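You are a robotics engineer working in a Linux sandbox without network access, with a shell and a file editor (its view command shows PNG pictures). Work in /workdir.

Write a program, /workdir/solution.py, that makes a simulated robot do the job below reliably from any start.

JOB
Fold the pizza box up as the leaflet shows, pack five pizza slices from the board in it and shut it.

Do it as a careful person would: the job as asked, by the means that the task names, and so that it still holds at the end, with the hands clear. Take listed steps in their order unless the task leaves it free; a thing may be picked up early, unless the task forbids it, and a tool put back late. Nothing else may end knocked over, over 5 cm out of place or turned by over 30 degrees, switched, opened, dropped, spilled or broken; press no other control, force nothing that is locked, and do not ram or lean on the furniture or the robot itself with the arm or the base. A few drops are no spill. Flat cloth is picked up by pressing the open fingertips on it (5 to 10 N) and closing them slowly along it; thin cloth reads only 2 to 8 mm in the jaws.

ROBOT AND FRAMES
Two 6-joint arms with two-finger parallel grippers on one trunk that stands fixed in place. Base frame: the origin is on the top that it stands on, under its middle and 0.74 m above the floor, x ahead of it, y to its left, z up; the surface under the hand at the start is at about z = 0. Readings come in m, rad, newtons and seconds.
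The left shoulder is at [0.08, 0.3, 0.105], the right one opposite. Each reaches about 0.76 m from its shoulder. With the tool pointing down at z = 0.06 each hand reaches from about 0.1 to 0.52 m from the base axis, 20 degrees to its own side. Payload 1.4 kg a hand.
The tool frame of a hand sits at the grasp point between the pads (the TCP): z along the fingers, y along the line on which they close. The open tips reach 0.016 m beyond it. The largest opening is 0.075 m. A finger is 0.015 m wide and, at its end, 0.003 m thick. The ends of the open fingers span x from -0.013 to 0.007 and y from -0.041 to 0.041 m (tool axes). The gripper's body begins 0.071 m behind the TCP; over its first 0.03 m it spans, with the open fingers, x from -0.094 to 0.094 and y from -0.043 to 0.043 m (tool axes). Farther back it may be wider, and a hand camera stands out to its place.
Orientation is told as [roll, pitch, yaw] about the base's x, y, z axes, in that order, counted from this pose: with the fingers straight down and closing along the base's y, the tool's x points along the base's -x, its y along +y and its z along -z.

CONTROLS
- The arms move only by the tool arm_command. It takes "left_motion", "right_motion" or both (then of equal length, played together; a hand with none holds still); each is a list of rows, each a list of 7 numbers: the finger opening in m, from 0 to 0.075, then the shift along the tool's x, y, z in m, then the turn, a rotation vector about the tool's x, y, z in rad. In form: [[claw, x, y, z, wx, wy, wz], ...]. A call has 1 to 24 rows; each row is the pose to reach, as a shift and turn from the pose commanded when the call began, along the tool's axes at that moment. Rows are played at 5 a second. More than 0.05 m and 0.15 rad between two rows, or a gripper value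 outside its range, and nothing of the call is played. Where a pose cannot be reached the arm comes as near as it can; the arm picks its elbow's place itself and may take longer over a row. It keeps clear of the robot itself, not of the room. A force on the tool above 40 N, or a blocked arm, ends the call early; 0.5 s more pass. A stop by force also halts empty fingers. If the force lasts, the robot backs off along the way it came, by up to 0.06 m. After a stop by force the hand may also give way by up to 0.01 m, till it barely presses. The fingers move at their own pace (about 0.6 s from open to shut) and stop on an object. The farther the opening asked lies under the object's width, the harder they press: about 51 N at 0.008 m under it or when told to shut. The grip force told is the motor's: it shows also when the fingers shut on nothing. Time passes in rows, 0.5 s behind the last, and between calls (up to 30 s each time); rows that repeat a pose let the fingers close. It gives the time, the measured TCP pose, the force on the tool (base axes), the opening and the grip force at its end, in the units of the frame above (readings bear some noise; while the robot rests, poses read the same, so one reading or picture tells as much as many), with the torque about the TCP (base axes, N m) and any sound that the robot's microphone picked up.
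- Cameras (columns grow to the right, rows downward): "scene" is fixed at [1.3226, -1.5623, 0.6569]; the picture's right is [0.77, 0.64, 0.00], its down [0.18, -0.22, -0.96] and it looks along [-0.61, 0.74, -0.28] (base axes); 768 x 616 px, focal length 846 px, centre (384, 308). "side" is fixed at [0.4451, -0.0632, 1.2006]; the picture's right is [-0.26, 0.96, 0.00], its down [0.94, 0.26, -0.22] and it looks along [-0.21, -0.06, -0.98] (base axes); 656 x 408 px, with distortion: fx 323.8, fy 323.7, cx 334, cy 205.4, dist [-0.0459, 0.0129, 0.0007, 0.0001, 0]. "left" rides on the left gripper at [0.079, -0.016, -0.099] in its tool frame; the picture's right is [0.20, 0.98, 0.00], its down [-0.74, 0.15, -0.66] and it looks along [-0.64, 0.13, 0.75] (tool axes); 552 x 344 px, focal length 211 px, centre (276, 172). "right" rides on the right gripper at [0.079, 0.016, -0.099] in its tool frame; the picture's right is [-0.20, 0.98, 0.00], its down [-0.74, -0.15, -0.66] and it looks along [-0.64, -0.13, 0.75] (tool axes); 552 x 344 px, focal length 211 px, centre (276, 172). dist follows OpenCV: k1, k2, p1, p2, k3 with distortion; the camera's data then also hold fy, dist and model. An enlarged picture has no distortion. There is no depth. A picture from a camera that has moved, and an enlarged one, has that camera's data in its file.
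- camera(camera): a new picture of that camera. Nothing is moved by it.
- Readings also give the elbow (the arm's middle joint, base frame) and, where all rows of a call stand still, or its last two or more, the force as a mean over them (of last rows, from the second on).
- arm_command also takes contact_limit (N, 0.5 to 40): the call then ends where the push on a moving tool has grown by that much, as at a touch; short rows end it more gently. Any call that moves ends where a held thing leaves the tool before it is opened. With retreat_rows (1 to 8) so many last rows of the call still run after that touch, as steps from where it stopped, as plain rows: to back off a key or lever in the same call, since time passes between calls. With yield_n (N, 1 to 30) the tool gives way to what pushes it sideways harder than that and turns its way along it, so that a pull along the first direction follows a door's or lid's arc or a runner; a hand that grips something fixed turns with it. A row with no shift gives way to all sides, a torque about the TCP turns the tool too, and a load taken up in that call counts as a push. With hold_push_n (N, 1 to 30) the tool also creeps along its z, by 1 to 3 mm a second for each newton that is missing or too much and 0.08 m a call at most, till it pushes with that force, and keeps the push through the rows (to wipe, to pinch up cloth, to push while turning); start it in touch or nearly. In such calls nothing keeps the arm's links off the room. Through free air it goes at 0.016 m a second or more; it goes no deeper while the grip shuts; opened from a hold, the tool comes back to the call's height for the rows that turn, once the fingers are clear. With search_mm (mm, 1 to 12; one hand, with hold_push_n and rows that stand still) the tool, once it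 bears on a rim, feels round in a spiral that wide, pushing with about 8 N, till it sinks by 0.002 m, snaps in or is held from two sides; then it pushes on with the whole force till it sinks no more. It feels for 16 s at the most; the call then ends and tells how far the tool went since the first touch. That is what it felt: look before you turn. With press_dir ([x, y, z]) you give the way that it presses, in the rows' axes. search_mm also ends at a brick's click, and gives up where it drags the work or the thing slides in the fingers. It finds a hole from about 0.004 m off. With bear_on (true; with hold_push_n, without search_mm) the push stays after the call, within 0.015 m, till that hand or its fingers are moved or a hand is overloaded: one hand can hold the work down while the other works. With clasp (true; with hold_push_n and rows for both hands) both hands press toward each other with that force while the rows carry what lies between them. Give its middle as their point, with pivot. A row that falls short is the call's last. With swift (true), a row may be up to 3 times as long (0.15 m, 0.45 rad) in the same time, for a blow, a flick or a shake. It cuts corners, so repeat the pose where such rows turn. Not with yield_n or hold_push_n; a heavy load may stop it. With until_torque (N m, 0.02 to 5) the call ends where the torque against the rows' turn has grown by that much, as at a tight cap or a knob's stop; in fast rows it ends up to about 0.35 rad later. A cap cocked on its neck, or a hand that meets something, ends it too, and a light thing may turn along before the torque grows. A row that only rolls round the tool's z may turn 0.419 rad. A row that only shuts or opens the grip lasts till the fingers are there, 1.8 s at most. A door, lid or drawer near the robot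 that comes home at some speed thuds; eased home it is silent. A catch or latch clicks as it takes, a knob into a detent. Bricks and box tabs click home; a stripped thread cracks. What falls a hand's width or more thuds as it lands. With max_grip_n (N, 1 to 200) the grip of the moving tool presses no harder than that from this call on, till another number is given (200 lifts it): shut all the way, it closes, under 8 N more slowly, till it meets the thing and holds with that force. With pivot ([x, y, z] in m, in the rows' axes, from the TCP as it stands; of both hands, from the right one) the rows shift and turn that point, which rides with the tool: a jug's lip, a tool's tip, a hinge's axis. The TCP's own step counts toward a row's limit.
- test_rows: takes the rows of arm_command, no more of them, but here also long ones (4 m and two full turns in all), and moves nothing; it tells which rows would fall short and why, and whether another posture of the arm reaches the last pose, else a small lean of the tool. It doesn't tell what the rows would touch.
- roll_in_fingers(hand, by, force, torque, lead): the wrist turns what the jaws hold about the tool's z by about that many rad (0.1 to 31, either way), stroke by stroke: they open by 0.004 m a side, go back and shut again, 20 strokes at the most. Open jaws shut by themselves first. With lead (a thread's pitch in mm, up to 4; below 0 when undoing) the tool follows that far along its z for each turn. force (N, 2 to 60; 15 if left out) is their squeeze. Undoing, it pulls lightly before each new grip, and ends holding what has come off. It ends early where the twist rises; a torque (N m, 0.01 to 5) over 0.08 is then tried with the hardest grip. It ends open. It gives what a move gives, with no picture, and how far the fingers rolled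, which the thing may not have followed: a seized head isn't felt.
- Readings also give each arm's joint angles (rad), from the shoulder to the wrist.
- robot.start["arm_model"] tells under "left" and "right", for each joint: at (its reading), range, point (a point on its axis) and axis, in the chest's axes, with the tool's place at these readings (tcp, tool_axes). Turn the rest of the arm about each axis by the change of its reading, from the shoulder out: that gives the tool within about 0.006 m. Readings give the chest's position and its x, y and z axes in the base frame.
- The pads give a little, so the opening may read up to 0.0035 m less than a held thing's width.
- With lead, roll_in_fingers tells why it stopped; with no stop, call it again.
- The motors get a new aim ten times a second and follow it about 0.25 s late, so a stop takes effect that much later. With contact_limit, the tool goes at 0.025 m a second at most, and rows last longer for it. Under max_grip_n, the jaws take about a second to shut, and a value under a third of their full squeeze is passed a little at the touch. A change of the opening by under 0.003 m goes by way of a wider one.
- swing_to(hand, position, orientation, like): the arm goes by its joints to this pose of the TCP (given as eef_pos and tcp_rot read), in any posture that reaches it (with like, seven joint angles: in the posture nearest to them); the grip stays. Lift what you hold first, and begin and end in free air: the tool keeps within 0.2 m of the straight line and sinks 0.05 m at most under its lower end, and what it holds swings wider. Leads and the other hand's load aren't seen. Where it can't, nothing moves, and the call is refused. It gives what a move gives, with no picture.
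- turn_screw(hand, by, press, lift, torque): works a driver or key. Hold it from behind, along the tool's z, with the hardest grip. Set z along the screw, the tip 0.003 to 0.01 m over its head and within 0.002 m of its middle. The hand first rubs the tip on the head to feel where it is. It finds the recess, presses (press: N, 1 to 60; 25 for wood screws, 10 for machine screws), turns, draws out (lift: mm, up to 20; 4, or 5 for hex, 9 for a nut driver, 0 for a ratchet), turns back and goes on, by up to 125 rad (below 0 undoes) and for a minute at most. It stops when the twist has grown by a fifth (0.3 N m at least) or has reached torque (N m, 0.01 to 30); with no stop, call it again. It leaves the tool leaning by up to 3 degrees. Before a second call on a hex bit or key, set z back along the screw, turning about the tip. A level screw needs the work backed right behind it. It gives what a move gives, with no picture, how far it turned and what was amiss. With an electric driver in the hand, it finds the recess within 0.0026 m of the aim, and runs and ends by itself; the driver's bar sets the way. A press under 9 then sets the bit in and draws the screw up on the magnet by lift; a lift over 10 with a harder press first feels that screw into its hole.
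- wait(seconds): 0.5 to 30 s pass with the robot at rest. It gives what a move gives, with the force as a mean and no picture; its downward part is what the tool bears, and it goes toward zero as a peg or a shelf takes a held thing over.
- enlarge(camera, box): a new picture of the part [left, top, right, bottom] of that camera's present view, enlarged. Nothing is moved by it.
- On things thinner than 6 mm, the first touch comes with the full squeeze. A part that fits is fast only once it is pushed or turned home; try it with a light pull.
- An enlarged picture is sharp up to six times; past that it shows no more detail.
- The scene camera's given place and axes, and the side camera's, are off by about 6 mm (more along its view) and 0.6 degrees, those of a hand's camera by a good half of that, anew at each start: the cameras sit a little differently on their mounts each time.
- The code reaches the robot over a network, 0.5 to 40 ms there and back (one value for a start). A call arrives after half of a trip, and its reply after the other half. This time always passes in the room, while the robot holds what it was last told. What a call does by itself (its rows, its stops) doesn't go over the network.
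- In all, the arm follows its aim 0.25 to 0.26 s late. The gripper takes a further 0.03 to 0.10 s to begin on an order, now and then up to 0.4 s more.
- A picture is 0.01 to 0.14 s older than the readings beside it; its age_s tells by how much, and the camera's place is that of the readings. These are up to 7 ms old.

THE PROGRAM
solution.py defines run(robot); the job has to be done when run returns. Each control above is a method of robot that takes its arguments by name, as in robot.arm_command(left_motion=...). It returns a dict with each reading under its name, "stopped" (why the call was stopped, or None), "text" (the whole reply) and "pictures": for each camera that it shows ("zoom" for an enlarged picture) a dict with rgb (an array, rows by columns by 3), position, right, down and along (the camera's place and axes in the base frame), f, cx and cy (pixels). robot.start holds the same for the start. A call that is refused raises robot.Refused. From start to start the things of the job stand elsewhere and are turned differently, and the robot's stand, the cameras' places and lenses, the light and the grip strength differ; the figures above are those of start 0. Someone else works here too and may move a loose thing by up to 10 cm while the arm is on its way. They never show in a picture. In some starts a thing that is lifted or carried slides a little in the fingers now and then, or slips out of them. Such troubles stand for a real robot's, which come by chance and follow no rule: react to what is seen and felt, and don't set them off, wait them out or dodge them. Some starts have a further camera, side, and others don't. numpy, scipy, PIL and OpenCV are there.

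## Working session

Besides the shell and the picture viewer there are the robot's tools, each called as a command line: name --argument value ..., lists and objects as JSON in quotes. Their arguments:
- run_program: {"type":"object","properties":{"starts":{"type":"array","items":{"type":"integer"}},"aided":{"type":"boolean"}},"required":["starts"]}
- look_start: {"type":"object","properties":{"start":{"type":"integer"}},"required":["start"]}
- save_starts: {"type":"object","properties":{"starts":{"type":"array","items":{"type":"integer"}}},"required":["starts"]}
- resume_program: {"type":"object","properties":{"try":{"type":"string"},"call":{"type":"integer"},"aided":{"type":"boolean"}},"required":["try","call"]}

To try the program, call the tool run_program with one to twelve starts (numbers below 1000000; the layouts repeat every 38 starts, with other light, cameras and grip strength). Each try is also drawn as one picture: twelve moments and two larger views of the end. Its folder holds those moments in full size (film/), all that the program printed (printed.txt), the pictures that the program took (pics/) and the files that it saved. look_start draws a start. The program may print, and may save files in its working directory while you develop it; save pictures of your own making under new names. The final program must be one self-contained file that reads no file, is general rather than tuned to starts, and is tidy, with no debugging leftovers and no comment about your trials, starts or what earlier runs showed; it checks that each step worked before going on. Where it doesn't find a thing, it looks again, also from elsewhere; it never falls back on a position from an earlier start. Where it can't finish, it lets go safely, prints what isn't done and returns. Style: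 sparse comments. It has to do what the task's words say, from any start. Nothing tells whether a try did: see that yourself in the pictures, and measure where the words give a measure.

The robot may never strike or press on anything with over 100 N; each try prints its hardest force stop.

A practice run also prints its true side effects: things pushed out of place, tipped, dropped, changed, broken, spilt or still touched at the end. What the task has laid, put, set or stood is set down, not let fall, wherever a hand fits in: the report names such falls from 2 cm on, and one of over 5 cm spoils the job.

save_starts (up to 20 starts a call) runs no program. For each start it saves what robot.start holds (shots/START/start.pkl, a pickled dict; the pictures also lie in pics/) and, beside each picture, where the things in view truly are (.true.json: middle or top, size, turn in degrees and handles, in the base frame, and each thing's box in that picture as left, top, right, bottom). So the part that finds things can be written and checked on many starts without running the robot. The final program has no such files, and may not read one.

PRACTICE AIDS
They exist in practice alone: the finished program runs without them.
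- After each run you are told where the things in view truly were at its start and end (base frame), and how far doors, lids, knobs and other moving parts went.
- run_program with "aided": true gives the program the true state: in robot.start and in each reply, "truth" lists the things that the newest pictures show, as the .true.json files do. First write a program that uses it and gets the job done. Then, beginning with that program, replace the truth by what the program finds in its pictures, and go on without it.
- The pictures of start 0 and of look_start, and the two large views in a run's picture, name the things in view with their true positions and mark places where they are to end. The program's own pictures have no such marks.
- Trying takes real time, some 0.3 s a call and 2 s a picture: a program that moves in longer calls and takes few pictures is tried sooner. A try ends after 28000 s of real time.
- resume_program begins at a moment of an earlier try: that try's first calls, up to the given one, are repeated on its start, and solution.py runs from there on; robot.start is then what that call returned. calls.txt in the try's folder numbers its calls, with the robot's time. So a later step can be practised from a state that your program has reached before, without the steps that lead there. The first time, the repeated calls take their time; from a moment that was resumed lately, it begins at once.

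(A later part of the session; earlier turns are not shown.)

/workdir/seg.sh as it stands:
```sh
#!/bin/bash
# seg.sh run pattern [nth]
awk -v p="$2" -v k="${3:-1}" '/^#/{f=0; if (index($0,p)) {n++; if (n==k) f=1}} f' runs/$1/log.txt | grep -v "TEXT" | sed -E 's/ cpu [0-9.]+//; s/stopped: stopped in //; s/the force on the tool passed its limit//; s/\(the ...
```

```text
start 117: the program ran to its end; ended at 1038 s after 426 calls; force stops 1, the hardest at 40 N; side effects: none; picture: runs/053_start117/film.png
truly, at the start (base frame, m): pizza box middle [0.221, 0.09, 0.002], turned 133.0 degrees; pizza slice middle [0.424, 0.3, 0.022], turned 54.0 degrees; pizza box inside top [0.22, 0.089, 0.003], turned 133.0 degrees; pizza slice middle [0.613, 0.331, 0.022], turned 59.0 degrees; pizza slice middle [0.576, 0.264, 0.022], turned 56.0 degrees; pizza slice middle [0.534, 0.199, 0.022], turned 60.0 degrees; pizza slice middle [0.47, 0.369, 0.022], turned 61.0 degrees; board middle [0.512, 0.303, 0.006], turned 58.0 degrees; pizza box inner wall middle [0.338, 0.198, 0.002], turned to -0.0 degrees (shut 90.0, open 0.0); pizza box wall top middle [0.318, 0.18, 0.002], turned to -0.0 degrees (shut 90.0, open 0.0); pizza box front wall middle [0.297, 0.161, 0.002], turned to -0.0 degrees (shut 90.0, open 0.0); pizza box right front ear middle [0.195, 0.273, 0.002], turned to -0.0 degrees (shut 90.0, open 0.0); pizza box left front ear middle [0.401, 0.051, 0.002], turned to -0.0 degrees (shut 90.0, open 0.0); pizza box left back ear middle [0.248, -0.09, 0.002], turned to 0.0 degrees (shut 90.0, open 0.0); pizza box left lid wing middle [0.166, -0.152, 0.002], turned to 0.0 degrees (shut 90.0, open 0.0); pizza box left side middle [0.324, -0.02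, 0.002], turned to 0.0 degrees (shut 90.0, open 0.0)
truly, at the end (base frame, m): pizza box middle [0.115, 0.05, 0.002], turned -74.0 degrees; pizza slice middle [0.424, 0.3, 0.022], turned 54.0 degrees; pizza box inside top [0.117, 0.051, 0.003], turned -74.0 degrees; pizza slice middle [0.613, 0.331, 0.022], turned 59.0 degrees; pizza slice middle [0.576, 0.264, 0.022], turned 56.0 degrees; pizza slice middle [0.534, 0.199, 0.022], turned 60.0 degrees; pizza slice middle [0.47, 0.369, 0.022], turned 61.0 degrees; pizza box right side middle [0.157, -0.095, 0.003], turned to 2.5 degrees (shut 90.0, open 0.0); pizza box right back ear middle [0.257, -0.066, 0.003], turned to 0.4 degrees (shut 90.0, open 0.0); pizza box right front ear middle [0.057, -0.124, 0.003], turned to 0.3 degrees (shut 90.0, open 0.0); pizza box back wall middle [0.215, 0.079, 0.002], turned to -0.0 degrees (shut 90.0, open 0.0); pizza box front wall middle [0.016, 0.021, 0.002], turned to 0.1 degrees (shut 90.0, open 0.0); pizza box wall top middle [-0.011, 0.014, 0.002], turned to -0.1 degrees (shut 90.0, open 0.0); pizza box inner wall middle [-0.037, 0.006, 0.002], turned to -0.0 degrees (shut 90.0, open 0.0); pizza box right lid wing middle [0.352, -0.028, 0.002], turned to 0.1 degrees (shut 90.0, open 0.0); pizza box left side middle [0.079, 0.175, 0.026], turned to 81.0 degrees (shut 90.0, open 0.0)
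truly, parts that move: pizza box inner wall turns from 90 (shut) to 0 (open) degrees: -0 at the start, -0 to -0 on the way, -0 at the end; pizza box wall top turns from 90 (shut) to 0 (open) degrees: -0 at the start, -0.1 to -0 on the way, -0.1 at the end; pizza box front wall turns from 90 (shut) to 0 (open) degrees: -0 at the start, -0 to 0.6 on the way, 0.1 at the end; pizza box right front ear turns from 90 (shut) to 0 (open) degrees: -0 at the start, -0 to 0.3 on the way, 0.3 at the end; pizza box left front ear turns from 90 (shut) to 0 (open) degrees: -0 at the start, -8.2 to 1.1 on the way, -1.1 at the end; pizza box left back ear turns from 90 (shut) to 0 (open) degrees: 0 at the start, -8.4 to 0.1 on the way, -1.1 at the end; pizza box left lid wing turns from 90 (shut) to 0 (open) degrees: 0 at the start, 0 to 0.3 on the way, 0.3 at the end; pizza box left side turns from 90 (shut) to 0 (open) degrees: 0 at the start, -0.2 to 139.9 on the way, 81 at the end
Not done: the step "pry side+" did not succeed; 0 of 5 slices are packed.

start 119: the program ran to its end; ended at 1116 s after 676 calls; force stops 2, the hardest at 57 N; side effects: none; picture: runs/053_start119/film.png
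truly, at the start (base frame, m): pizza box middle [0.252, 0.087, 0.002], turned 77.0 degrees; pizza slice middle [0.39, 0.374, 0.022], turned -142.0 degrees; pizza box inside top [0.25, 0.088, 0.003], turned 77.0 degrees; pizza slice middle [0.51, 0.287, 0.022], turned -140.0 degrees; pizza slice middle [0.578, 0.335, 0.022], turned -147.0 degrees; pizza slice middle [0.449, 0.423, 0.022], turned -145.0 degrees; pizza slice middle [0.512, 0.468, 0.022], turned -141.0 degrees; pizza box left front ear middle [0.32, -0.083, 0.002], turned to -0.0 degrees (shut 90.0, open 0.0); pizza box right lid wing middle [0.083, 0.27, 0.002], turned to 0.0 degrees (shut 90.0, open 0.0); pizza box right back ear middle [0.185, 0.257, 0.002], turned to 0.0 degrees (shut 90.0, open 0.0); pizza box left side middle [0.218, -0.06, 0.002], turned to 0.0 degrees (shut 90.0, open 0.0); pizza box right side middle [0.286, 0.235, 0.002], turned to 0.0 degrees (shut 90.0, open 0.0); pizza box inner wall middle [0.407, 0.052, 0.002], turned to -0.0 degrees (shut 90.0, open 0.0); pizza box wall top middle [0.38, 0.058, 0.002], turned to -0.0 degrees (shut 90.0, open 0.0); pizza box front wall middle [0.353, 0.064, 0.002], turned to -0.0 degrees (shut 90.0, open 0.0); board middle [0.494, 0.363, 0.006], turned -143.0 degrees
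truly, at the end (base frame, m): pizza box middle [0.282, 0.058, 0.002], turned -142.0 degrees; pizza slice middle [0.351, 0.108, 0.013], turned -142.0 degrees; pizza box inside top [0.283, 0.057, 0.003], turned -142.0 degrees; pizza slice middle [0.317, 0.083, 0.013], turned 38.0 degrees; pizza slice middle [0.286, 0.055, 0.013], turned -142.0 degrees; pizza slice middle [0.252, 0.03, 0.013], turned -142.0 degrees; pizza slice middle [0.217, 0.002, 0.013], turned -142.0 degrees; pizza box lid middle [0.287, 0.052, 0.051], turned to 92.2 degrees (shut 90.0, open 0.0); pizza box wall top middle [0.236, 0.118, 0.051], turned to 83.6 degrees (shut 90.0, open 0.0); pizza box lid flap middle [0.241, 0.112, 0.031], turned to 87.4 degrees (shut 90.0, open 0.0); pizza box front wall middle [0.234, 0.121, 0.026], turned to 89.4 degrees (shut 90.0, open 0.0); pizza box inner wall middle [0.238, 0.115, 0.027], turned to 95.6 degrees (shut 90.0, open 0.0); pizza box left front ear middle [0.313, 0.177, 0.026], turned to 89.6 degrees (shut 90.0, open 0.0); pizza box left lid wing middle [0.38, 0.129, 0.032], turned to 93.8 degrees (shut 90.0, open 0.0); pizza box back wall middle [0.331, -0.006, 0.026], turned to 87.4 degrees (shut 90.0, open 0.0); pizza box left side middle [0.383, 0.135, 0.026], turned to 89.6 degrees (shut 90.0, open 0.0)
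truly, parts that move: pizza box left front ear turns from 90 (shut) to 0 (open) degrees: -0 at the start, -17 to 155.1 on the way, 89.6 at the end; pizza box right lid wing turns from 90 (shut) to 0 (open) degrees: 0 at the start, 0 to 165.6 on the way, 93 at the end; pizza box right back ear turns from 90 (shut) to 0 (open) degrees: 0 at the start, -7.3 to 159.8 on the way, 87.3 at the end; pizza box left side turns from 90 (shut) to 0 (open) degrees: 0 at the start, 0 to 143.7 on the way, 89.6 at the end; pizza box right side turns from 90 (shut) to 0 (open) degrees: 0 at the start, 0 to 139.3 on the way, 89.6 at the end; pizza box inner wall turns from 90 (shut) to 0 (open) degrees: -0 at the start, -0 to 110.3 on the way, 95.6 at the end; pizza box wall top turns from 90 (shut) to 0 (open) degrees: -0 at the start, -0 to 96 on the way, 83.6 at the end; pizza box front wall turns from 90 (shut) to 0 (open) degrees: -0 at the start, -0.2 to 90.6 on the way, 89.4 at the end
The box is folded, packed and shut.

start 120: the program ran to its end; ended at 1195 s after 663 calls; force stops 3, the hardest at 40 N; side effects: none; picture: runs/053_start120/film.png
truly, at the start (base frame, m): pizza box middle [0.224, 0.055, 0.002], turned 51.0 degrees; pizza slice middle [0.565, 0.341, 0.022], turned 60.0 degrees; pizza box inside top [0.223, 0.056, 0.003], turned 51.0 degrees; pizza slice middle [0.529, 0.273, 0.022], turned 57.0 degrees; pizza slice middle [0.376, 0.305, 0.022], turned 55.0 degrees; pizza slice middle [0.42, 0.376, 0.022], turned 62.0 degrees; pizza slice middle [0.488, 0.208, 0.022], turned 61.0 degrees; board middle [0.465, 0.311, 0.006], turned 59.0 degrees; pizza box right side middle [0.319, 0.173, 0.002], turned to 0.0 degrees (shut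 90.0, open 0.0); pizza box right back ear middle [0.238, 0.237, 0.002], turned to 0.0 degrees (shut 90.0, open 0.0); pizza box right front ear middle [0.4, 0.107, 0.002], turned to -0.0 degrees (shut 90.0, open 0.0); pizza box right lid wing middle [0.152, 0.293, 0.002], turned to 0.0 degrees (shut 90.0, open 0.0); pizza box left front ear middle [0.211, -0.129, 0.002], turned to -0.0 degrees (shut 90.0, open 0.0); pizza box inner wall middle [0.348, -0.045, 0.002], turned to -0.0 degrees (shut 90.0, open 0.0); pizza box wall top middle [0.327, -0.028, 0.002], turned to -0.0 degrees (shut 90.0, open 0.0); pizza box front wall middle [0.305, -0.01, 0.002], turned to -0.0 degrees (shut 90.0, open 0.0)
truly, at the end (base frame, m): pizza box middle [0.269, 0.027, 0.002], turned -159.0 degrees; pizza slice middle [0.353, 0.056, 0.013], turned 21.0 degrees; pizza box inside top [0.27, 0.026, 0.003], turned -159.0 degrees; pizza slice middle [0.314, 0.04, 0.013], turned 21.0 degrees; pizza slice middle [0.275, 0.026, 0.013], turned 21.0 degrees; pizza slice middle [0.234, 0.014, 0.013], turned 21.0 degrees; pizza slice middle [0.189, -0.003, 0.013], turned 23.0 degrees; pizza box lid middle [0.272, 0.021, 0.051], turned to 92.2 degrees (shut 90.0, open 0.0); pizza box wall top middle [0.241, 0.098, 0.051], turned to 82.8 degrees (shut 90.0, open 0.0); pizza box front wall middle [0.24, 0.101, 0.026], turned to 89.5 degrees (shut 90.0, open 0.0); pizza box lid flap middle [0.244, 0.09, 0.031], turned to 87.4 degrees (shut 90.0, open 0.0); pizza box inner wall middle [0.243, 0.094, 0.027], turned to 96.3 degrees (shut 90.0, open 0.0); pizza box back wall middle [0.298, -0.047, 0.026], turned to 87.4 degrees (shut 90.0, open 0.0); pizza box left front ear middle [0.332, 0.133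, 0.026], turned to 89.6 degrees (shut 90.0, open 0.0); pizza box right front ear middle [0.151, 0.062, 0.026], turned to 89.6 degrees (shut 90.0, open 0.0); pizza box right lid wing middle [0.158, -0.02, 0.032], turned to 94.8 degrees (shut 90.0, open 0.0)
truly, parts that move: pizza box right side turns from 90 (shut) to 0 (open) degrees: 0 at the start, 0 to 143.7 on the way, 88.9 at the end; pizza box right back ear turns from 90 (shut) to 0 (open) degrees: 0 at the start, -17.2 to 160.6 on the way, 86.3 at the end; pizza box right front ear turns from 90 (shut) to 0 (open) degrees: -0 at the start, -17 to 154.3 on the way, 89.6 at the end; pizza box right lid wing turns from 90 (shut) to 0 (open) degrees: 0 at the start, 0 to 168.2 on the way, 94.8 at the end; pizza box left front ear turns from 90 (shut) to 0 (open) degrees: -0 at the start, -10.5 to 155.1 on the way, 89.6 at the end; pizza box inner wall turns from 90 (shut) to 0 (open) degrees: -0 at the start, -0.1 to 110.6 on the way, 96.3 at the end; pizza box wall top turns from 90 (shut) to 0 (open) degrees: -0 at the start, -0 to 97 on the way, 82.8 at the end; pizza box front wall turns from 90 (shut) to 0 (open) degrees: -0 at the start, -0.2 to 90.5 on the way, 89.5 at the end
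The box is folded, packed and shut.

start 121: the program ran to its end; ended at 1083 s after 575 calls; force stops 0; side effects: none; picture: runs/053_start121/film.png
truly, at the start (base frame, m): pizza box middle [0.348, -0.143, 0.002], turned 82.0 degrees; pizza slice middle [0.326, 0.349, 0.022], turned -136.0 degrees; pizza box inside top [0.346, -0.143, 0.003], turned 82.0 degrees; pizza slice middle [0.267, 0.299, 0.022], turned -140.0 degrees; pizza slice middle [0.403, 0.222, 0.022], turned -142.0 degrees; pizza slice middle [0.213, 0.244, 0.022], turned -137.0 degrees; pizza slice middle [0.34, 0.168, 0.022], turned -135.0 degrees; pizza box left front ear middle [0.432, -0.306, 0.002], turned to -0.0 degrees (shut 90.0, open 0.0); pizza box left side middle [0.328, -0.293, 0.002], turned to 0.0 degrees (shut 90.0, open 0.0); board middle [0.317, 0.243, 0.006], turned -138.0 degrees; pizza box front wall middle [0.451, -0.156, 0.002], turned to -0.0 degrees (shut 90.0, open 0.0); pizza box wall top middle [0.478, -0.16, 0.002], turned to -0.0 degrees (shut 90.0, open 0.0); pizza box inner wall middle [0.505, -0.164, 0.002], turned to -0.0 degrees (shut 90.0, open 0.0); pizza box left back ear middle [0.226, -0.279, 0.002], turned to 0.0 degrees (shut 90.0, open 0.0); pizza box back wall middle [0.245, -0.129, 0.002], turned to -0.0 degrees (shut 90.0, open 0.0); pizza box left lid wing middle [0.126, -0.255, 0.002], turned to 0.0 degrees (shut 90.0, open 0.0)
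truly, at the end (base frame, m): pizza box middle [0.405, -0.11, 0.002], turned 152.0 degrees; pizza slice middle [0.478, -0.158, 0.013], turned 153.0 degrees; pizza box inside top [0.404, -0.112, 0.003], turned 152.0 degrees; pizza slice middle [0.441, -0.139, 0.013], turned 153.0 degrees; pizza slice middle [0.403, -0.12, 0.013], turned 153.0 degrees; pizza slice middle [0.366, -0.101, 0.013], turned 153.0 degrees; pizza slice middle [0.33, -0.077, 0.013], turned -27.0 degrees; pizza box lid middle [0.402, -0.117, 0.05], turned to 92.8 degrees (shut 90.0, open 0.0); pizza box wall top middle [0.44, -0.043, 0.051], turned to 83.5 degrees (shut 90.0, open 0.0); pizza box front wall middle [0.442, -0.04, 0.026], turned to 89.4 degrees (shut 90.0, open 0.0); pizza box inner wall middle [0.438, -0.046, 0.027], turned to 95.7 degrees (shut 90.0, open 0.0); pizza box lid flap middle [0.436, -0.05, 0.03], turned to 86.9 degrees (shut 90.0, open 0.0); pizza box back wall middle [0.368, -0.181, 0.026], turned to 87.4 degrees (shut 90.0, open 0.0); pizza box right front ear middle [0.354, 0.002, 0.026], turned to 89.6 degrees (shut 90.0, open 0.0); pizza box left front ear middle [0.526, -0.088, 0.026], turned to 89.6 degrees (shut 90.0, open 0.0); pizza box left lid wing middle [0.511, -0.17, 0.031], turned to 89.6 degrees (shut 90.0, open 0.0)
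truly, parts that move: pizza box left front ear turns from 90 (shut) to 0 (open) degrees: -0 at the start, -6.8 to 150.7 on the way, 89.6 at the end; pizza box left side turns from 90 (shut) to 0 (open) degrees: 0 at the start, 0 to 139.1 on the way, 88.9 at the end; pizza box front wall turns from 90 (shut) to 0 (open) degrees: -0 at the start, -0.5 to 90.6 on the way, 89.4 at the end; pizza box wall top turns from 90 (shut) to 0 (open) degrees: -0 at the start, -0.3 to 97.5 on the way, 83.5 at the end; pizza box inner wall turns from 90 (shut) to 0 (open) degrees: -0 at the start, -1 to 97.3 on the way, 95.7 at the end; pizza box left back ear turns from 90 (shut) to 0 (open) degrees: 0 at the start, -6.9 to 167.8 on the way, 89 at the end; pizza box back wall turns from 90 (shut) to 0 (open) degrees: -0 at the start, -1.3 to 90.5 on the way, 87.4 at the end; pizza box left lid wing turns from 90 (shut) to 0 (open) degrees: 0 at the start, 0 to 157.3 on the way, 89.6 at the end
The box is folded, packed and shut.

start 123: the program ran to its end; ended at 951 s after 538 calls; force stops 2, the hardest at 40 N; side effects: none; picture: runs/053_start123/film.png
truly, at the start (base frame, m): pizza box middle [0.352, -0.358, 0.002], turned -170.0 degrees; pizza slice middle [0.404, 0.048, 0.022], turned 125.0 degrees; pizza box inside top [0.352, -0.36, 0.003], turned -170.0 degrees; pizza slice middle [0.318, 0.176, 0.022], turned 124.0 degrees; pizza slice middle [0.223, 0.062, 0.022], turned 126.0 degrees; pizza slice middle [0.267, -0.009, 0.022], turned 119.0 degrees; pizza slice middle [0.364, 0.113, 0.022], turned 121.0 degrees; pizza box front wall middle [0.334, -0.256, 0.002], turned to -0.0 degrees (shut 90.0, open 0.0); pizza box wall top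 middle [0.329, -0.229, 0.002], turned to -0.0 degrees (shut 90.0, open 0.0); pizza box left front ear middle [0.482, -0.229, 0.002], turned to -0.0 degrees (shut 90.0, open 0.0); pizza box left side middle [0.5, -0.332, 0.002], turned to 0.0 degrees (shut 90.0, open 0.0); pizza box inner wall middle [0.324, -0.202, 0.002], turned to -0.0 degrees (shut 90.0, open 0.0); pizza box back wall middle [0.369, -0.46, 0.002], turned to -0.0 degrees (shut 90.0, open 0.0); pizza box left back ear middle [0.518, -0.434, 0.002], turned to 0.0 degrees (shut 90.0, open 0.0); pizza box right front ear middle [0.185, -0.281, 0.002], turned to -0.0 degrees (shut 90.0, open 0.0); pizza box right side middle [0.203, -0.384, 0.002], turned to 0.0 degrees (shut 90.0, open 0.0)
truly, at the end (base frame, m): pizza box middle [0.373, -0.247, 0.002], turned 164.0 degrees; pizza slice middle [0.458, -0.274, 0.013], turned -16.0 degrees; pizza slice middle [0.418, -0.262, 0.013], turned -16.0 degrees; pizza slice middle [0.378, -0.248, 0.013], turned 164.0 degrees; pizza slice middle [0.335, -0.238, 0.013], turned 165.0 degrees; pizza slice middle [0.288, -0.224, 0.013], turned 164.0 degrees; pizza box lid middle [0.371, -0.254, 0.052], turned to 91.6 degrees (shut 90.0, open 0.0); pizza box wall top middle [0.394, -0.174, 0.051], turned to 82.2 degrees (shut 90.0, open 0.0); pizza box front wall middle [0.395, -0.17, 0.026], turned to 89.5 degrees (shut 90.0, open 0.0); pizza box lid flap middle [0.392, -0.182, 0.033], turned to 87.9 degrees (shut 90.0, open 0.0); pizza box inner wall middle [0.393, -0.177, 0.027], turned to 96.8 degrees (shut 90.0, open 0.0); pizza box right front ear middle [0.301, -0.147, 0.026], turned to 89.6 degrees (shut 90.0, open 0.0); pizza box right lid wing middle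 [0.256, -0.217, 0.033], turned to 93.0 degrees (shut 90.0, open 0.0); pizza box right side middle [0.252, -0.212, 0.026], turned to 89.7 degrees (shut 90.0, open 0.0); pizza box back wall middle [0.351, -0.324, 0.026], turned to 87.4 degrees (shut 90.0, open 0.0); pizza box right back ear middle [0.257, -0.292, 0.026], turned to 89.5 degrees (shut 90.0, open 0.0)
truly, parts that move: pizza box front wall turns from 90 (shut) to 0 (open) degrees: -0 at the start, -0.2 to 90.6 on the way, 89.5 at the end; pizza box wall top turns from 90 (shut) to 0 (open) degrees: -0 at the start, -0.1 to 96.9 on the way, 82.2 at the end; pizza box left front ear turns from 90 (shut) to 0 (open) degrees: -0 at the start, -8.3 to 154.6 on the way, 89.6 at the end; pizza box left side turns from 90 (shut) to 0 (open) degrees: 0 at the start, 0 to 139.9 on the way, 89.7 at the end; pizza box inner wall turns from 90 (shut) to 0 (open) degrees: -0 at the start, -0.3 to 99.9 on the way, 96.8 at the end; pizza box back wall turns from 90 (shut) to 0 (open) degrees: -0 at the start, -1.2 to 90.6 on the way, 87.4 at the end; pizza box left back ear turns from 90 (shut) to 0 (open) degrees: 0 at the start, -8.5 to 159.7 on the way, 87 at the end; pizza box right front ear turns from 90 (shut) to 0 (open) degrees: -0 at the start, -13.3 to 153.7 on the way, 89.6 at the end
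The box is folded, packed and shut.

start 124: the program ran to its end; ended at 1625 s after 923 calls; force stops 1, the hardest at 40 N; side effects: none; picture: runs/053_start124/film.png
truly, at the start (base frame, m): pizza box middle [0.18, 0.054, 0.002], turned 136.0 degrees; pizza slice middle [0.528, 0.372, 0.022], turned 155.0 degrees; pizza box inside top [0.178, 0.053, 0.003], turned 136.0 degrees; pizza slice middle [0.599, 0.341, 0.022], turned 152.0 degrees; pizza slice middle [0.578, 0.186, 0.022], turned 150.0 degrees; pizza slice middle [0.667, 0.305, 0.022], turned 156.0 degrees; pizza slice middle [0.505, 0.225, 0.022], turned 157.0 degrees; board middle [0.566, 0.274, 0.006], turned 154.0 degrees; pizza box inner wall middle [0.289, 0.169, 0.002], turned to -0.0 degrees (shut 90.0, open 0.0); pizza box wall top middle [0.271, 0.149, 0.002], turned to -0.0 degrees (shut 90.0, open 0.0); pizza box front wall middle [0.251, 0.129, 0.002], turned to -0.0 degrees (shut 90.0, open 0.0); pizza box left back ear middle [0.218, -0.125, 0.002], turned to 0.0 degrees (shut 90.0, open 0.0); pizza box left side middle [0.289, -0.05, 0.002], turned to 0.0 degrees (shut 90.0, open 0.0); pizza box right front ear middle [0.143, 0.234, 0.002], turned to -0.0 degrees (shut 90.0, open 0.0); pizza box left lid wing middle [0.14, -0.192, 0.002], turned to 0.0 degrees (shut 90.0, open 0.0); pizza box left front ear middle [0.361, 0.026, 0.002], turned to -0.0 degrees (shut 90.0, open 0.0)
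truly, at the end (base frame, m): pizza box middle [0.27, 0.029, 0.002], turned -128.0 degrees; pizza slice middle [0.316, 0.113, 0.013], turned -131.0 degrees; pizza box inside top [0.272, 0.027, 0.003], turned -128.0 degrees; pizza slice middle [0.306, 0.059, 0.013], turned -129.0 degrees; pizza slice middle [0.281, 0.027, 0.013], turned -129.0 degrees; pizza slice middle [0.248, -0.007, 0.013], turned 54.0 degrees; pizza slice middle [0.202, -0.03, 0.013], turned 53.0 degrees; pizza box lid flap middle [0.359, -0.041, 0.172], turned to 61.4 degrees (shut 90.0, open 0.0); pizza box wall top middle [0.211, 0.076, 0.051], turned to 82.6 degrees (shut 90.0, open 0.0); pizza box inner wall middle [0.214, 0.073, 0.027], turned to 96.4 degrees (shut 90.0, open 0.0); pizza box front wall middle [0.208, 0.078, 0.026], turned to 89.5 degrees (shut 90.0, open 0.0); pizza box lid middle [0.371, -0.051, 0.088], turned to 73.8 degrees (shut 90.0, open 0.0); pizza box right lid wing middle [0.283, -0.134, 0.092], turned to 97.1 degrees (shut 90.0, open 0.0); pizza box left front ear middle [0.272, 0.152, 0.027], turned to 89.8 degrees (shut 90.0, open 0.0); pizza box left lid wing middle [0.432, 0.055, 0.092], turned to 93.3 degrees (shut 90.0, open 0.0); pizza box left side middle [0.349, 0.128, 0.026], turned to 88.7 degrees (shut 90.0, open 0.0)
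truly, parts that move: pizza box inner wall turns from 90 (shut) to 0 (open) degrees: -0 at the start, -0 to 110.8 on the way, 96.4 at the end; pizza box wall top turns from 90 (shut) to 0 (open) degrees: -0 at the start, -0.2 to 96.9 on the way, 82.6 at the end; pizza box front wall turns from 90 (shut) to 0 (open) degrees: -0 at the start, -0.5 to 90.6 on the way, 89.5 at the end; pizza box left back ear turns from 90 (shut) to 0 (open) degrees: 0 at the start, -13.3 to 159.8 on the way, 91 at the end; pizza box left side turns from 90 (shut) to 0 (open) degrees: 0 at the start, 0 to 142.2 on the way, 88.7 at the end; pizza box right front ear turns from 90 (shut) to 0 (open) degrees: -0 at the start, -2.6 to 146.3 on the way, 89.7 at the end; pizza box left lid wing turns from 90 (shut) to 0 (open) degrees: 0 at the start, 0 to 160.7 on the way, 93.3 at the end; pizza box left front ear turns from 90 (shut) to 0 (open) degrees: -0 at the start, -13.1 to 154.7 on the way, 89.8 at the end
Not done: the step "shut lid" did not succeed; 5 of 5 slices are packed.

start 125: the program ran to its end; ended at 1006 s after 574 calls; force stops 0; side effects: none; picture: runs/053_start125/film.png
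truly, at the start (base frame, m): pizza box middle [0.254, 0.164, 0.002], turned 95.0 degrees; pizza slice middle [0.116, 0.543, 0.022], turned 65.0 degrees; pizza box inside top [0.253, 0.164, 0.003], turned 95.0 degrees; pizza slice middle [0.242, 0.465, 0.022], turned 71.0 degrees; pizza slice middle [0.297, 0.609, 0.022], turned 70.0 degrees; pizza slice middle [0.149, 0.62, 0.022], turned 72.0 degrees; pizza slice middle [0.272, 0.536, 0.022], turned 67.0 degrees; board middle [0.203, 0.563, 0.006], turned 69.0 degrees; pizza box right back ear middle [0.139, 0.306, 0.002], turned to 0.0 degrees (shut 90.0, open 0.0); pizza box right lid wing middle [0.038, 0.287, 0.002], turned to 0.0 degrees (shut 90.0, open 0.0); pizza box left front ear middle [0.371, 0.022, 0.002], turned to -0.0 degrees (shut 90.0, open 0.0); pizza box left side middle [0.267, 0.013, 0.002], turned to 0.0 degrees (shut 90.0, open 0.0); pizza box right side middle [0.242, 0.314, 0.002], turned to 0.0 degrees (shut 90.0, open 0.0); pizza box left back ear middle [0.164, 0.005, 0.002], turned to 0.0 degrees (shut 90.0, open 0.0); pizza box right front ear middle [0.347, 0.323, 0.002], turned to -0.0 degrees (shut 90.0, open 0.0)
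truly, at the end (base frame, m): pizza box middle [0.315, -0.057, 0.002], turned -156.0 degrees; pizza slice middle [0.4, -0.024, 0.013], turned -156.0 degrees; pizza box inside top [0.316, -0.058, 0.003], turned -156.0 degrees; pizza slice middle [0.357, -0.043, 0.013], turned -156.0 degrees; pizza slice middle [0.316, -0.055, 0.013], turned 24.0 degrees; pizza slice middle [0.279, -0.077, 0.013], turned 24.0 degrees; pizza slice middle [0.238, -0.092, 0.013], turned 24.0 degrees; pizza box lid middle [0.318, -0.063, 0.05], turned to 92.6 degrees (shut 90.0, open 0.0); pizza box wall top middle [0.285, 0.013, 0.051], turned to 77.7 degrees (shut 90.0, open 0.0); pizza box front wall middle [0.283, 0.016, 0.026], turned to 89.6 degrees (shut 90.0, open 0.0); pizza box inner wall middle [0.286, 0.01, 0.028], turned to 101.3 degrees (shut 90.0, open 0.0); pizza box lid flap middle [0.288, 0.005, 0.03], turned to 87.0 degrees (shut 90.0, open 0.0); pizza box back wall middle [0.347, -0.13, 0.026], turned to 87.4 degrees (shut 90.0, open 0.0); pizza box left front ear middle [0.374, 0.052, 0.026], turned to 89.6 degrees (shut 90.0, open 0.0); pizza box right lid wing middle [0.206, -0.109, 0.032], turned to 92.3 degrees (shut 90.0, open 0.0); pizza box right front ear middle [0.196, -0.026, 0.026], turned to 89.6 degrees (shut 90.0, open 0.0)
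truly, parts that move: pizza box right back ear turns from 90 (shut) to 0 (open) degrees: 0 at the start, -9.1 to 168.4 on the way, 88.6 at the end; pizza box right lid wing turns from 90 (shut) to 0 (open) degrees: 0 at the start, 0 to 158.9 on the way, 92.3 at the end; pizza box left front ear turns from 90 (shut) to 0 (open) degrees: -0 at the start, -8.6 to 155.4 on the way, 89.6 at the end; pizza box left side turns from 90 (shut) to 0 (open) degrees: 0 at the start, -0.1 to 140 on the way, 88.6 at the end; pizza box right side turns from 90 (shut) to 0 (open) degrees: 0 at the start, 0 to 140.2 on the way, 89.7 at the end; pizza box left back ear turns from 90 (shut) to 0 (open) degrees: 0 at the start, -8.8 to 159.7 on the way, 85.6 at the end; pizza box right front ear turns from 90 (shut) to 0 (open) degrees: -0 at the start, -8.9 to 155.4 on the way, 89.6 at the end; pizza box front wall turns from 90 (shut) to 0 (open) degrees: -0 at the start, -0.8 to 91 on the way, 89.6 at the end
The box is folded, packed and shut.

start 140: the program ran to its end; ended at 986 s after 586 calls; force stops 2, the hardest at 40 N; side effects: none; picture: runs/053_start140/film.png
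truly, at the start (base frame, m): pizza box middle [0.245, 0.104, 0.002], turned 118.0 degrees; pizza slice middle [0.175, 0.655, 0.022], turned -31.0 degrees; pizza box inside top [0.244, 0.104, 0.003], turned 118.0 degrees; pizza slice middle [0.248, 0.615, 0.022], turned -24.0 degrees; pizza slice middle [0.084, 0.537, 0.022], turned -25.0 degrees; pizza slice middle [0.152, 0.5, 0.022], turned -29.0 degrees; pizza slice middle [0.222, 0.469, 0.022], turned -26.0 degrees; pizza box inner wall middle [0.386, 0.178, 0.002], turned to -0.0 degrees (shut 90.0, open 0.0); pizza box right front ear middle [0.268, 0.287, 0.002], turned to -0.0 degrees (shut 90.0, open 0.0); pizza box wall top middle [0.362, 0.166, 0.002], turned to -0.0 degrees (shut 90.0, open 0.0); pizza box front wall middle [0.337, 0.153, 0.002], turned to -0.0 degrees (shut 90.0, open 0.0); pizza box right side middle [0.175, 0.238, 0.002], turned to 0.0 degrees (shut 90.0, open 0.0); pizza box left front ear middle [0.409, 0.019, 0.002], turned to -0.0 degrees (shut 90.0, open 0.0); pizza box left side middle [0.316, -0.029, 0.002], turned to 0.0 degrees (shut 90.0, open 0.0); pizza box left back ear middle [0.224, -0.077, 0.002], turned to 0.0 degrees (shut 90.0, open 0.0); pizza box left lid wing middle [0.129, -0.116, 0.002], turned to 0.0 degrees (shut 90.0, open 0.0)
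truly, at the end (base frame, m): pizza box middle [0.247, 0.041, 0.002], turned -137.0 degrees; pizza slice middle [0.313, 0.094, 0.013], turned -137.0 degrees; pizza box inside top [0.248, 0.039, 0.003], turned -137.0 degrees; pizza slice middle [0.283, 0.065, 0.013], turned -137.0 degrees; pizza slice middle [0.251, 0.035, 0.013], turned -137.0 degrees; pizza slice middle [0.219, 0.007, 0.013], turned -136.0 degrees; pizza slice middle [0.188, -0.022, 0.013], turned -136.0 degrees; pizza box lid middle [0.252, 0.035, 0.05], turned to 92.7 degrees (shut 90.0, open 0.0); pizza box wall top middle [0.195, 0.097, 0.051], turned to 82.2 degrees (shut 90.0, open 0.0); pizza box front wall middle [0.193, 0.099, 0.026], turned to 89.5 degrees (shut 90.0, open 0.0); pizza box inner wall middle [0.198, 0.094, 0.027], turned to 96.9 degrees (shut 90.0, open 0.0); pizza box lid flap middle [0.201, 0.09, 0.03], turned to 86.9 degrees (shut 90.0, open 0.0); pizza box right front ear middle [0.124, 0.03, 0.026], turned to 89.6 degrees (shut 90.0, open 0.0); pizza box right lid wing middle [0.161, -0.045, 0.032], turned to 91.9 degrees (shut 90.0, open 0.0); pizza box right side middle [0.154, -0.045, 0.026], turned to 89.7 degrees (shut 90.0, open 0.0); pizza box back wall middle [0.302, -0.018, 0.026], turned to 87.4 degrees (shut 90.0, open 0.0)
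truly, parts that move: pizza box inner wall turns from 90 (shut) to 0 (open) degrees: -0 at the start, -0 to 110 on the way, 96.9 at the end; pizza box right front ear turns from 90 (shut) to 0 (open) degrees: -0 at the start, -9.7 to 145 on the way, 89.6 at the end; pizza box wall top turns from 90 (shut) to 0 (open) degrees: -0 at the start, -0.4 to 94.4 on the way, 82.2 at the end; pizza box front wall turns from 90 (shut) to 0 (open) degrees: -0 at the start, -1.3 to 90.7 on the way, 89.5 at the end; pizza box right side turns from 90 (shut) to 0 (open) degrees: 0 at the start, 0 to 140.6 on the way, 89.7 at the end; pizza box left front ear turns from 90 (shut) to 0 (open) degrees: -0 at the start, -10.8 to 154.5 on the way, 89.6 at the end; pizza box left side turns from 90 (shut) to 0 (open) degrees: 0 at the start, 0 to 140.9 on the way, 88.8 at the end; pizza box left back ear turns from 90 (shut) to 0 (open) degrees: 0 at the start, -10.9 to 167.1 on the way, 87.8 at the end
The box is folded, packed and shut.

start 141: the program ran to its end; ended at 1126 s after 598 calls; force stops 3, the hardest at 40 N; side effects: none; picture: runs/053_start141/film.png
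truly, at the start (base frame, m): pizza box middle [0.38, -0.359, 0.002], turned -177.0 degrees; pizza slice middle [0.331, 0.034, 0.022], turned 165.0 degrees; pizza box inside top [0.38, -0.361, 0.003], turned -177.0 degrees; pizza slice middle [0.481, 0.137, 0.022], turned 164.0 degrees; pizza slice middle [0.409, 0.006, 0.022], turned 158.0 degrees; pizza slice middle [0.408, 0.163, 0.022], turned 160.0 degrees; pizza slice middle [0.334, 0.183, 0.022], turned 163.0 degrees; pizza box front wall middle [0.375, -0.256, 0.002], turned to -0.0 degrees (shut 90.0, open 0.0); pizza box wall top middle [0.374, -0.228, 0.002], turned to -0.0 degrees (shut 90.0, open 0.0); pizza box inner wall middle [0.372, -0.201, 0.002], turned to -0.0 degrees (shut 90.0, open 0.0); pizza box left front ear middle [0.526, -0.247, 0.002], turned to -0.0 degrees (shut 90.0, open 0.0); pizza box left side middle [0.531, -0.352, 0.002], turned to 0.0 degrees (shut 90.0, open 0.0); pizza box back wall middle [0.385, -0.463, 0.002], turned to -0.0 degrees (shut 90.0, open 0.0); pizza box right front ear middle [0.224, -0.262, 0.002], turned to -0.0 degrees (shut 90.0, open 0.0); pizza box right side middle [0.229, -0.367, 0.002], turned to 0.0 degrees (shut 90.0, open 0.0); board middle [0.385, 0.091, 0.006], turned 162.0 degrees
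truly, at the end (base frame, m): pizza box middle [0.272, -0.179, 0.002], turned -178.0 degrees; pizza slice middle [0.361, -0.182, 0.013], turned 2.0 degrees; pizza box inside top [0.272, -0.18, 0.003], turned -178.0 degrees; pizza slice middle [0.319, -0.182, 0.013], turned 2.0 degrees; pizza slice middle [0.278, -0.176, 0.013], turned 2.0 degrees; pizza slice middle [0.236, -0.186, 0.013], turned -178.0 degrees; pizza slice middle [0.188, -0.186, 0.013], turned -178.0 degrees; pizza box lid middle [0.272, -0.186, 0.05], turned to 93.0 degrees (shut 90.0, open 0.0); pizza box wall top middle [0.269, -0.103, 0.051], turned to 84.9 degrees (shut 90.0, open 0.0); pizza box front wall middle [0.269, -0.099, 0.026], turned to 89.4 degrees (shut 90.0, open 0.0); pizza box inner wall middle [0.269, -0.106, 0.027], turned to 94.3 degrees (shut 90.0, open 0.0); pizza box lid flap middle [0.27, -0.111, 0.029], turned to 86.7 degrees (shut 90.0, open 0.0); pizza box left front ear middle [0.367, -0.1, 0.026], turned to 89.6 degrees (shut 90.0, open 0.0); pizza box back wall middle [0.274, -0.259, 0.026], turned to 87.5 degrees (shut 90.0, open 0.0); pizza box left lid wing middle [0.393, -0.179, 0.031], turned to 92.6 degrees (shut 90.0, open 0.0); pizza box left side middle [0.398, -0.175, 0.026], turned to 89.6 degrees (shut 90.0, open 0.0)
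truly, parts that move: pizza box front wall turns from 90 (shut) to 0 (open) degrees: -0 at the start, -1.2 to 90.6 on the way, 89.4 at the end; pizza box wall top turns from 90 (shut) to 0 (open) degrees: -0 at the start, -0 to 95.2 on the way, 84.9 at the end; pizza box inner wall turns from 90 (shut) to 0 (open) degrees: -0 at the start, -1.3 to 96.2 on the way, 94.3 at the end; pizza box left front ear turns from 90 (shut) to 0 (open) degrees: -0 at the start, -3.7 to 145.6 on the way, 89.6 at the end; pizza box left side turns from 90 (shut) to 0 (open) degrees: 0 at the start, 0 to 138 on the way, 89.6 at the end; pizza box back wall turns from 90 (shut) to 0 (open) degrees: -0 at the start, -1.6 to 90.5 on the way, 87.5 at the end; pizza box right front ear turns from 90 (shut) to 0 (open) degrees: -0 at the start, -7.5 to 154.6 on the way, 89.6 at the end; pizza box right side turns from 90 (shut) to 0 (open) degrees: 0 at the start, 0 to 138.1 on the way, 89.6 at the end
The box is folded, packed and shut.
```

```bash
cd /workdir && cp -r src old/src_053; grep -v "TEXT\|study\|check\|  hold\|^  [lr] tip" runs/053_start117/log.txt | sed -E 's/ cpu [0-9.]+//' | cut -c1-110 | awk '{printf "%s%s", ($0 ~ /^#/ ? "\n" : " |"), $0}' | cut -c1-200 | head -60
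```

```text
 |variant 10 {'limit': 1700} /workdir/runs/053_start117 |   pizza 5 calls 0 board 504,300 err -8,-3 [12, 12, 12, 12, 12] |   pizza 5 calls 4 board 504,308 err -8,5 [12, 12, 12, 12, 12] |   look 214,91
# ('pry', 'side-') left cost 0.0 call 45 t=77 |   look 208,99,42 err -8,1,0 ->  
# ('pry', 'side-') left cost 0.0 call 57 t=91 |   look 196,108,44 err -7,0,1 -> side-=6 
# ('pry', 'side-') left cost 0.0 call 68 t=108 |   look 178,119,46 err -8,-0,0 -> side-=27 
# ('pry', 'side-') left cost 0.0 call 79 t=120 |   stopped: stopped in row 11 (left hand): the force on the tool passed its limit at 40 N (the readings are fr |SNAG stopped in row 11 (left hand): the 
# ('pry', 'side-') left cost 0.0 call 91 t=136 |   look 157,131,49 err -7,-0,0 -> side-=36 
# ('press', 'side-') left cost 1.0 call 105 t=156 |   look 155,133,49 err -7,-0,0 -> side-=79 
# ('flatten', 'side-') left cost 0.0 call 118 t=180 |   look 138,145,49 err -8,0,-0 ->  
# ('drag', 'box') for ('pry', 'side+') call 128 t=194 |   to l  118,25,199 |   look 115,24,-163 err -7,0,0 ->  
# ('pry', 'side+') left cost 0.0 call 136 t=220 |SNAG out of reach |   look 109,49,-164 err -6,-1,0 -> side+=3 
# ('drag', 'box') for ('pry', 'side+') call 149 t=237 |   to r  109,29,-164 |SNAG out of reach |   look 110,49,-164 err -5,-1,0 ->  
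# ('drag', 'box') for ('pry', 'side+') call 160 t=270 |   to r  110,29,186 |SNAG out of reach |   look 110,49,-164 err -5,-1,0 ->  
# ('drag', 'box') for ('pry', 'side+') call 167 t=289 |   to r  150,-11,166 |SNAG out of reach |   look 110,49,-164 err -5,-1,0 ->  
# ('drag', 'box') for ('pry', 'side+') call 174 t=310 |   to r  130,9,176 |SNAG out of reach |   look 110,49,-164 err -5,-1,0 -> side-=77 
# ('drag', 'box') for ('pry', 'side+') call 181 t=330 |   to r  130,29,186 |SNAG out of reach |   look 110,49,-164 err -5,-1,0 ->  
# ('drag', 'box') for ('pry', 'side+') call 188 t=351 |   to r  170,-11,166 |SNAG out of reach |   look 110,49,-164 err -5,-1,0 ->  
# ('drag', 'box') for ('pry', 'side+') call 195 t=371 |   to r  150,9,176 |SNAG out of reach |   look 110,49,-164 err -5,-1,0 ->  
# ('drag', 'box') for ('pry', 'side+') call 202 t=391 |   to r  150,-11,166 |SNAG out of reach |   look 110,49,-164 err -5,-1,0 ->  
# ('drag', 'box') for ('pry', 'side+') call 209 t=410 |   to r  130,29,186 |SNAG out of reach |   look 109,49,-164 err -6,-1,0 ->  
# ('drag', 'box') for ('pry', 'side+') call 216 t=430 |   to r  129,29,186 |SNAG out of reach |   look 110,49,-164 err -5,-1,0 ->  
# ('drag', 'box') for ('pry', 'side+') call 223 t=449 |   to r  130,29,186 |SNAG out of reach |   look 109,49,-164 err -6,-1,0 ->  
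# ('drag', 'box') for ('pry', 'side+') call 230 t=469 |   to r  129,29,186 |SNAG out of reach |   look 110,49,-164 err -5,-1,0 ->  
# ('drag', 'box') for ('pry', 'side+') call 237 t=489 |   to r  130,29,186 |SNAG out of reach |   look 110,49,-164 err -5,-1,0 ->  
# ('drag', 'box') for ('pry', 'side+') call 244 t=509 |   to r  170,-11,166 |SNAG out of reach |   look 110,49,-164 err -5,-1,0 ->  
# ('drag', 'box') for ('pry', 'side+') call 251 t=528 |   to r  110,29,-164 |SNAG out of reach |   look 110,49,-164 err -5,-1,0 ->  
# ('drag', 'box') for ('pry', 'side+') call 258 t=548 |   to r  130,29,186 |SNAG out of reach |   look 110,49,-164 err -5,-1,0 ->  
# ('drag', 'box') for ('pry', 'side+') call 265 t=568 |   to r  130,9,176 |SNAG out of reach |   look 110,49,-164 err -5,-1,0 ->  
# ('drag', 'box') for ('pry', 'side+') call 272 t=588 |   to r  130,29,186 |SNAG out of reach |   look 110,49,-164 err -5,-1,0 ->  
# ('drag', 'box') for ('pry', 'side+') call 279 t=608 |   to r  150,-11,166 |SNAG out of reach |   look 110,49,-164 err -5,-1,0 ->  
# ('drag', 'box') for ('pry', 'side+') call 286 t=628 |   to r  130,29,186 |SNAG out of reach |   look 110,49,-164 err -5,-1,0 ->  
# ('drag', 'box') for ('pry', 'side+') call 293 t=647 |   to r  130,29,186 |SNAG out of reach |   look 110,49,-164 err -5,-1,0 ->  
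# ('drag', 'box') for ('pry', 'side+') call 300 t=667 |   to r  170,-11,166 |SNAG out of reach |   look 110,49,-164 err -5,-1,0 ->  
# ('drag', 'box') for ('pry', 'side+') call 307 t=686 |   to r  130,29,186 |SNAG out of reach |   look 110,49,-164 err -5,-1,0 ->  
# ('drag', 'box') for ('pry', 'side+') call 314 t=706 |   to r  130,9,176 |SNAG out of reach |   look 110,49,-164 err -5,-1,0 ->  
# ('drag', 'box') for ('pry', 'side+') call 321 t=725 |   to r  130,29,186 |SNAG out of reach |   look 110,49,-164 err -5,-1,0 ->  
# ('drag', 'box') for ('pry', 'side+') call 328 t=745 |   to r  170,-11,166 |SNAG out of reach |   look 110,49,-164 err -5,-1,0 ->  
# ('drag', 'box') for ('pry', 'side+') call 335 t=765 |   to r  150,9,176 |SNAG out of reach |   look 110,49,-164 err -5,-1,0 ->  
# ('drag', 'box') for ('pry', 'side+') call 342 t=784 |   to r  170,-11,166 |SNAG out of reach |   look 110,49,-164 err -5,-1,0 ->  
# ('drag', 'box') for ('pry', 'side+') call 349 t=803 |   to r  150,9,176 |SNAG out of reach |   look 110,49,-164 err -5,-1,0 ->  
# ('drag', 'box') for ('pry', 'side+') call 356 t=822 |   to r  130,29,186 |SNAG out of reach |   look 110,49,-164 err -5,-1,0 ->  
# ('drag', 'box') for ('pry', 'side+') call 363 t=841 |   to r  130,29,186 |SNAG out of reach |   look 110,49,-164 err -5,-1,0 ->  
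# ('drag', 'box') for ('pry', 'side+') call 370 t=862 |   to r  130,29,186 |SNAG out of reach |   look 110,49,-164 err -5,-1,0 ->  
# ('drag', 'box') for ('pry', 'side+') call 377 t=884 |   to r  130,29,186 |SNAG out of reach |   look 110,49,-164 err -5,-1,0 ->  
# ('drag', 'box') for ('pry', 'side+') call 384 t=905 |   to r  110,29,-164 |SNAG out of reach |   look 110,49,-164 err -5,-1,0 ->  
# ('drag', 'box') for ('pry', 'side+') call 391 t=927 |   to r  150,9,176 |SNAG out of reach |   look 110,49,-164 err -5,-1,0 ->  
# ('drag', 'box') for ('pry', 'side+') call 398 t=949 |   to r  150,9,176 |SNAG out of reach |   look 110,49,-164 err -5,-1,0 ->  
# ('drag', 'box') for ('pry', 'side+') call 405 t=972 |   to r  130,29,186 |SNAG out of reach |   look 110,49,-164 err -5,-1,0 ->  
# ('drag', 'box') for ('pry', 'side+') call 412 t=994 |   to r  150,-11,166 |SNAG out of reach |   look 110,49,-164 err -5,-1,0 ->  
# ('drag', 'box') for ('pry', 'side+') call 419 t=1016 |   to r  110,29,-164 |SNAG out of reach |   look 110,49,-164 err -5,-1,0 ->   |STUCK the step "pry side+" did not succeed |real 1689 sim 1038
```

```bash
cd /workdir && head -1 runs/053_start124/log.txt; grep "^#" runs/053_start124/log.txt | tail -19 | cut -c1-70; ./seg.sh 053_start124 "# ('shut" 1 | sed -E 's/ e=[-0-9,]+//'; grep "in box" runs/053_start124/log.txt | tail -1
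```

```text
variant 7 {'limit': 1700, 'no_side': 1, 'abort': 'pinch'} /workdir/runs/053_start124
# ('drag', 'box') for ('raise', 'lid') call 483 t=878 cpu 98
# ('raise', 'lid') right cost 1.2 call 489 t=894 cpu 104
# ('pack0', 'slice') left cost 0.7 call 506 t=925 cpu 106
# ('pack1', 'slice') left cost 0.0 call 518 t=949 cpu 107
# ('pack2', 'slice') left cost 0.0 call 530 t=970 cpu 108
# ('pack2', 'slice') left cost 0.0 call 541 t=986 cpu 109
# ('pack3', 'slice') left cost 0.7 call 552 t=1007 cpu 110
# ('pack4', 'slice') left cost 0.1 call 574 t=1051 cpu 112
# ('shut', 'lid') right cost 0.6 call 587 t=1073 cpu 115
# ('drag', 'box') for ('shut', 'lid') call 630 t=1146 cpu 130
# ('shut', 'lid') right cost 0.6 call 636 t=1166 cpu 135
# ('shut', 'lid') right cost 0.9 call 674 t=1223 cpu 148
# ('shut', 'lid') right cost 0.6 call 709 t=1280 cpu 155
# ('drag', 'box') for ('shut', 'lid') call 750 t=1339 cpu 163
# ('shut', 'lid') right cost 0.3 call 759 t=1365 cpu 170
# ('shut', 'lid') right cost 0.9 call 799 t=1418 cpu 179
# ('shut', 'lid') right cost 0.5 call 834 t=1476 cpu 188
# ('drag', 'box') for ('shut', 'lid') call 869 t=1522 cpu 192
# ('shut', 'lid') right cost 1.0 call 879 t=1546 cpu 199
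# ('shut', 'lid') right cost 0.6 call 587 t=1073
  hold l tip=86,-3,28 w=0 F=-2,1,1 g=43 
   check 1 moved -1,3,0 err -12,4,0
  r tip=-249,11,39 w=75 F=2,-0,1 g=0 
  r tip=5,9,163 w=75 F=4,-0,4 g=0 box=267,34,2 -223 t0 lid=88 wing+=113
  r tip=52,11,129 w=75 F=3,1,3 g=0 lid=104 wing+=141
  l tip=111,8,37 w=0 F=-0,-1,0 g=44 wing-=139
  r tip=42,7,90 w=0 F=-5,-2,4 g=38 box=258,41,2 -224 t0 flap=79 lid=113 wing+=131
   follow 0 moved 0,0,0 lid 86,61,72 err 3,-3,2
  r tip=25,2,116 w=0 F=-0,-0,-0 g=38 flap=82 lid=96 wing+=112 wing-=109
  l tip=66,-3,40 w=0 F=-1,1,5 g=42 
  r tip=27,5,111 w=0 F=1,-1,1 g=38 flap=89
  l tip=67,-0,36 w=0 F=0,1,-1 g=44 
  r tip=31,6,104 w=0 F=1,1,2 g=38 flap=94 lid=93 wing+=110
  l tip=66,2,38 w=0 F=-1,2,-2 g=43 
  r tip=40,7,76 w=0 F=-1,0,8 g=38 flap=93 heel+=134 lid=118
  l tip=66,0,39 w=0 F=0,-2,0 g=43 
  r tip=42,6,68 w=0 F=-3,3,9 g=38 lid=125
  l tip=124,6,74 w=0 F=1,0,-2 g=43 
  r tip=44,3,73 w=0 F=-2,0,1 g=39 box=259,41,2 -224 t0 lid=122
  r tip=33,-3,99 w=0 F=1,1,-0 g=39 flap=84 heel-=124 lid=104 wing-=108
   sees_shut False [0, 0] lid 85,73 true [2, 104, 84] err 2,-3,2
SNAG the card does not yield
   study risc back:10/0.00 flap:71/1.00
   study riscri back:10/0.34 flap:72/1.00
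   study riscriri back:10/0.13 flap:72/1.00
   study riscririle back:10/0.99 flap:72/1.00
   look 247,44,136 err -12,3,0 -> back=10 heel-=79 inner=94 lid=72 rim=86 
   in box ['-4,-86,87', '-4,-47,93', '-4,-7,90', '1,84,90', '-1,41,91'] ['-6,-87,13,89', '-6,-46,13,89', '-7,-5,13,89', '0,42,13,92', '2,85,13,91']
```

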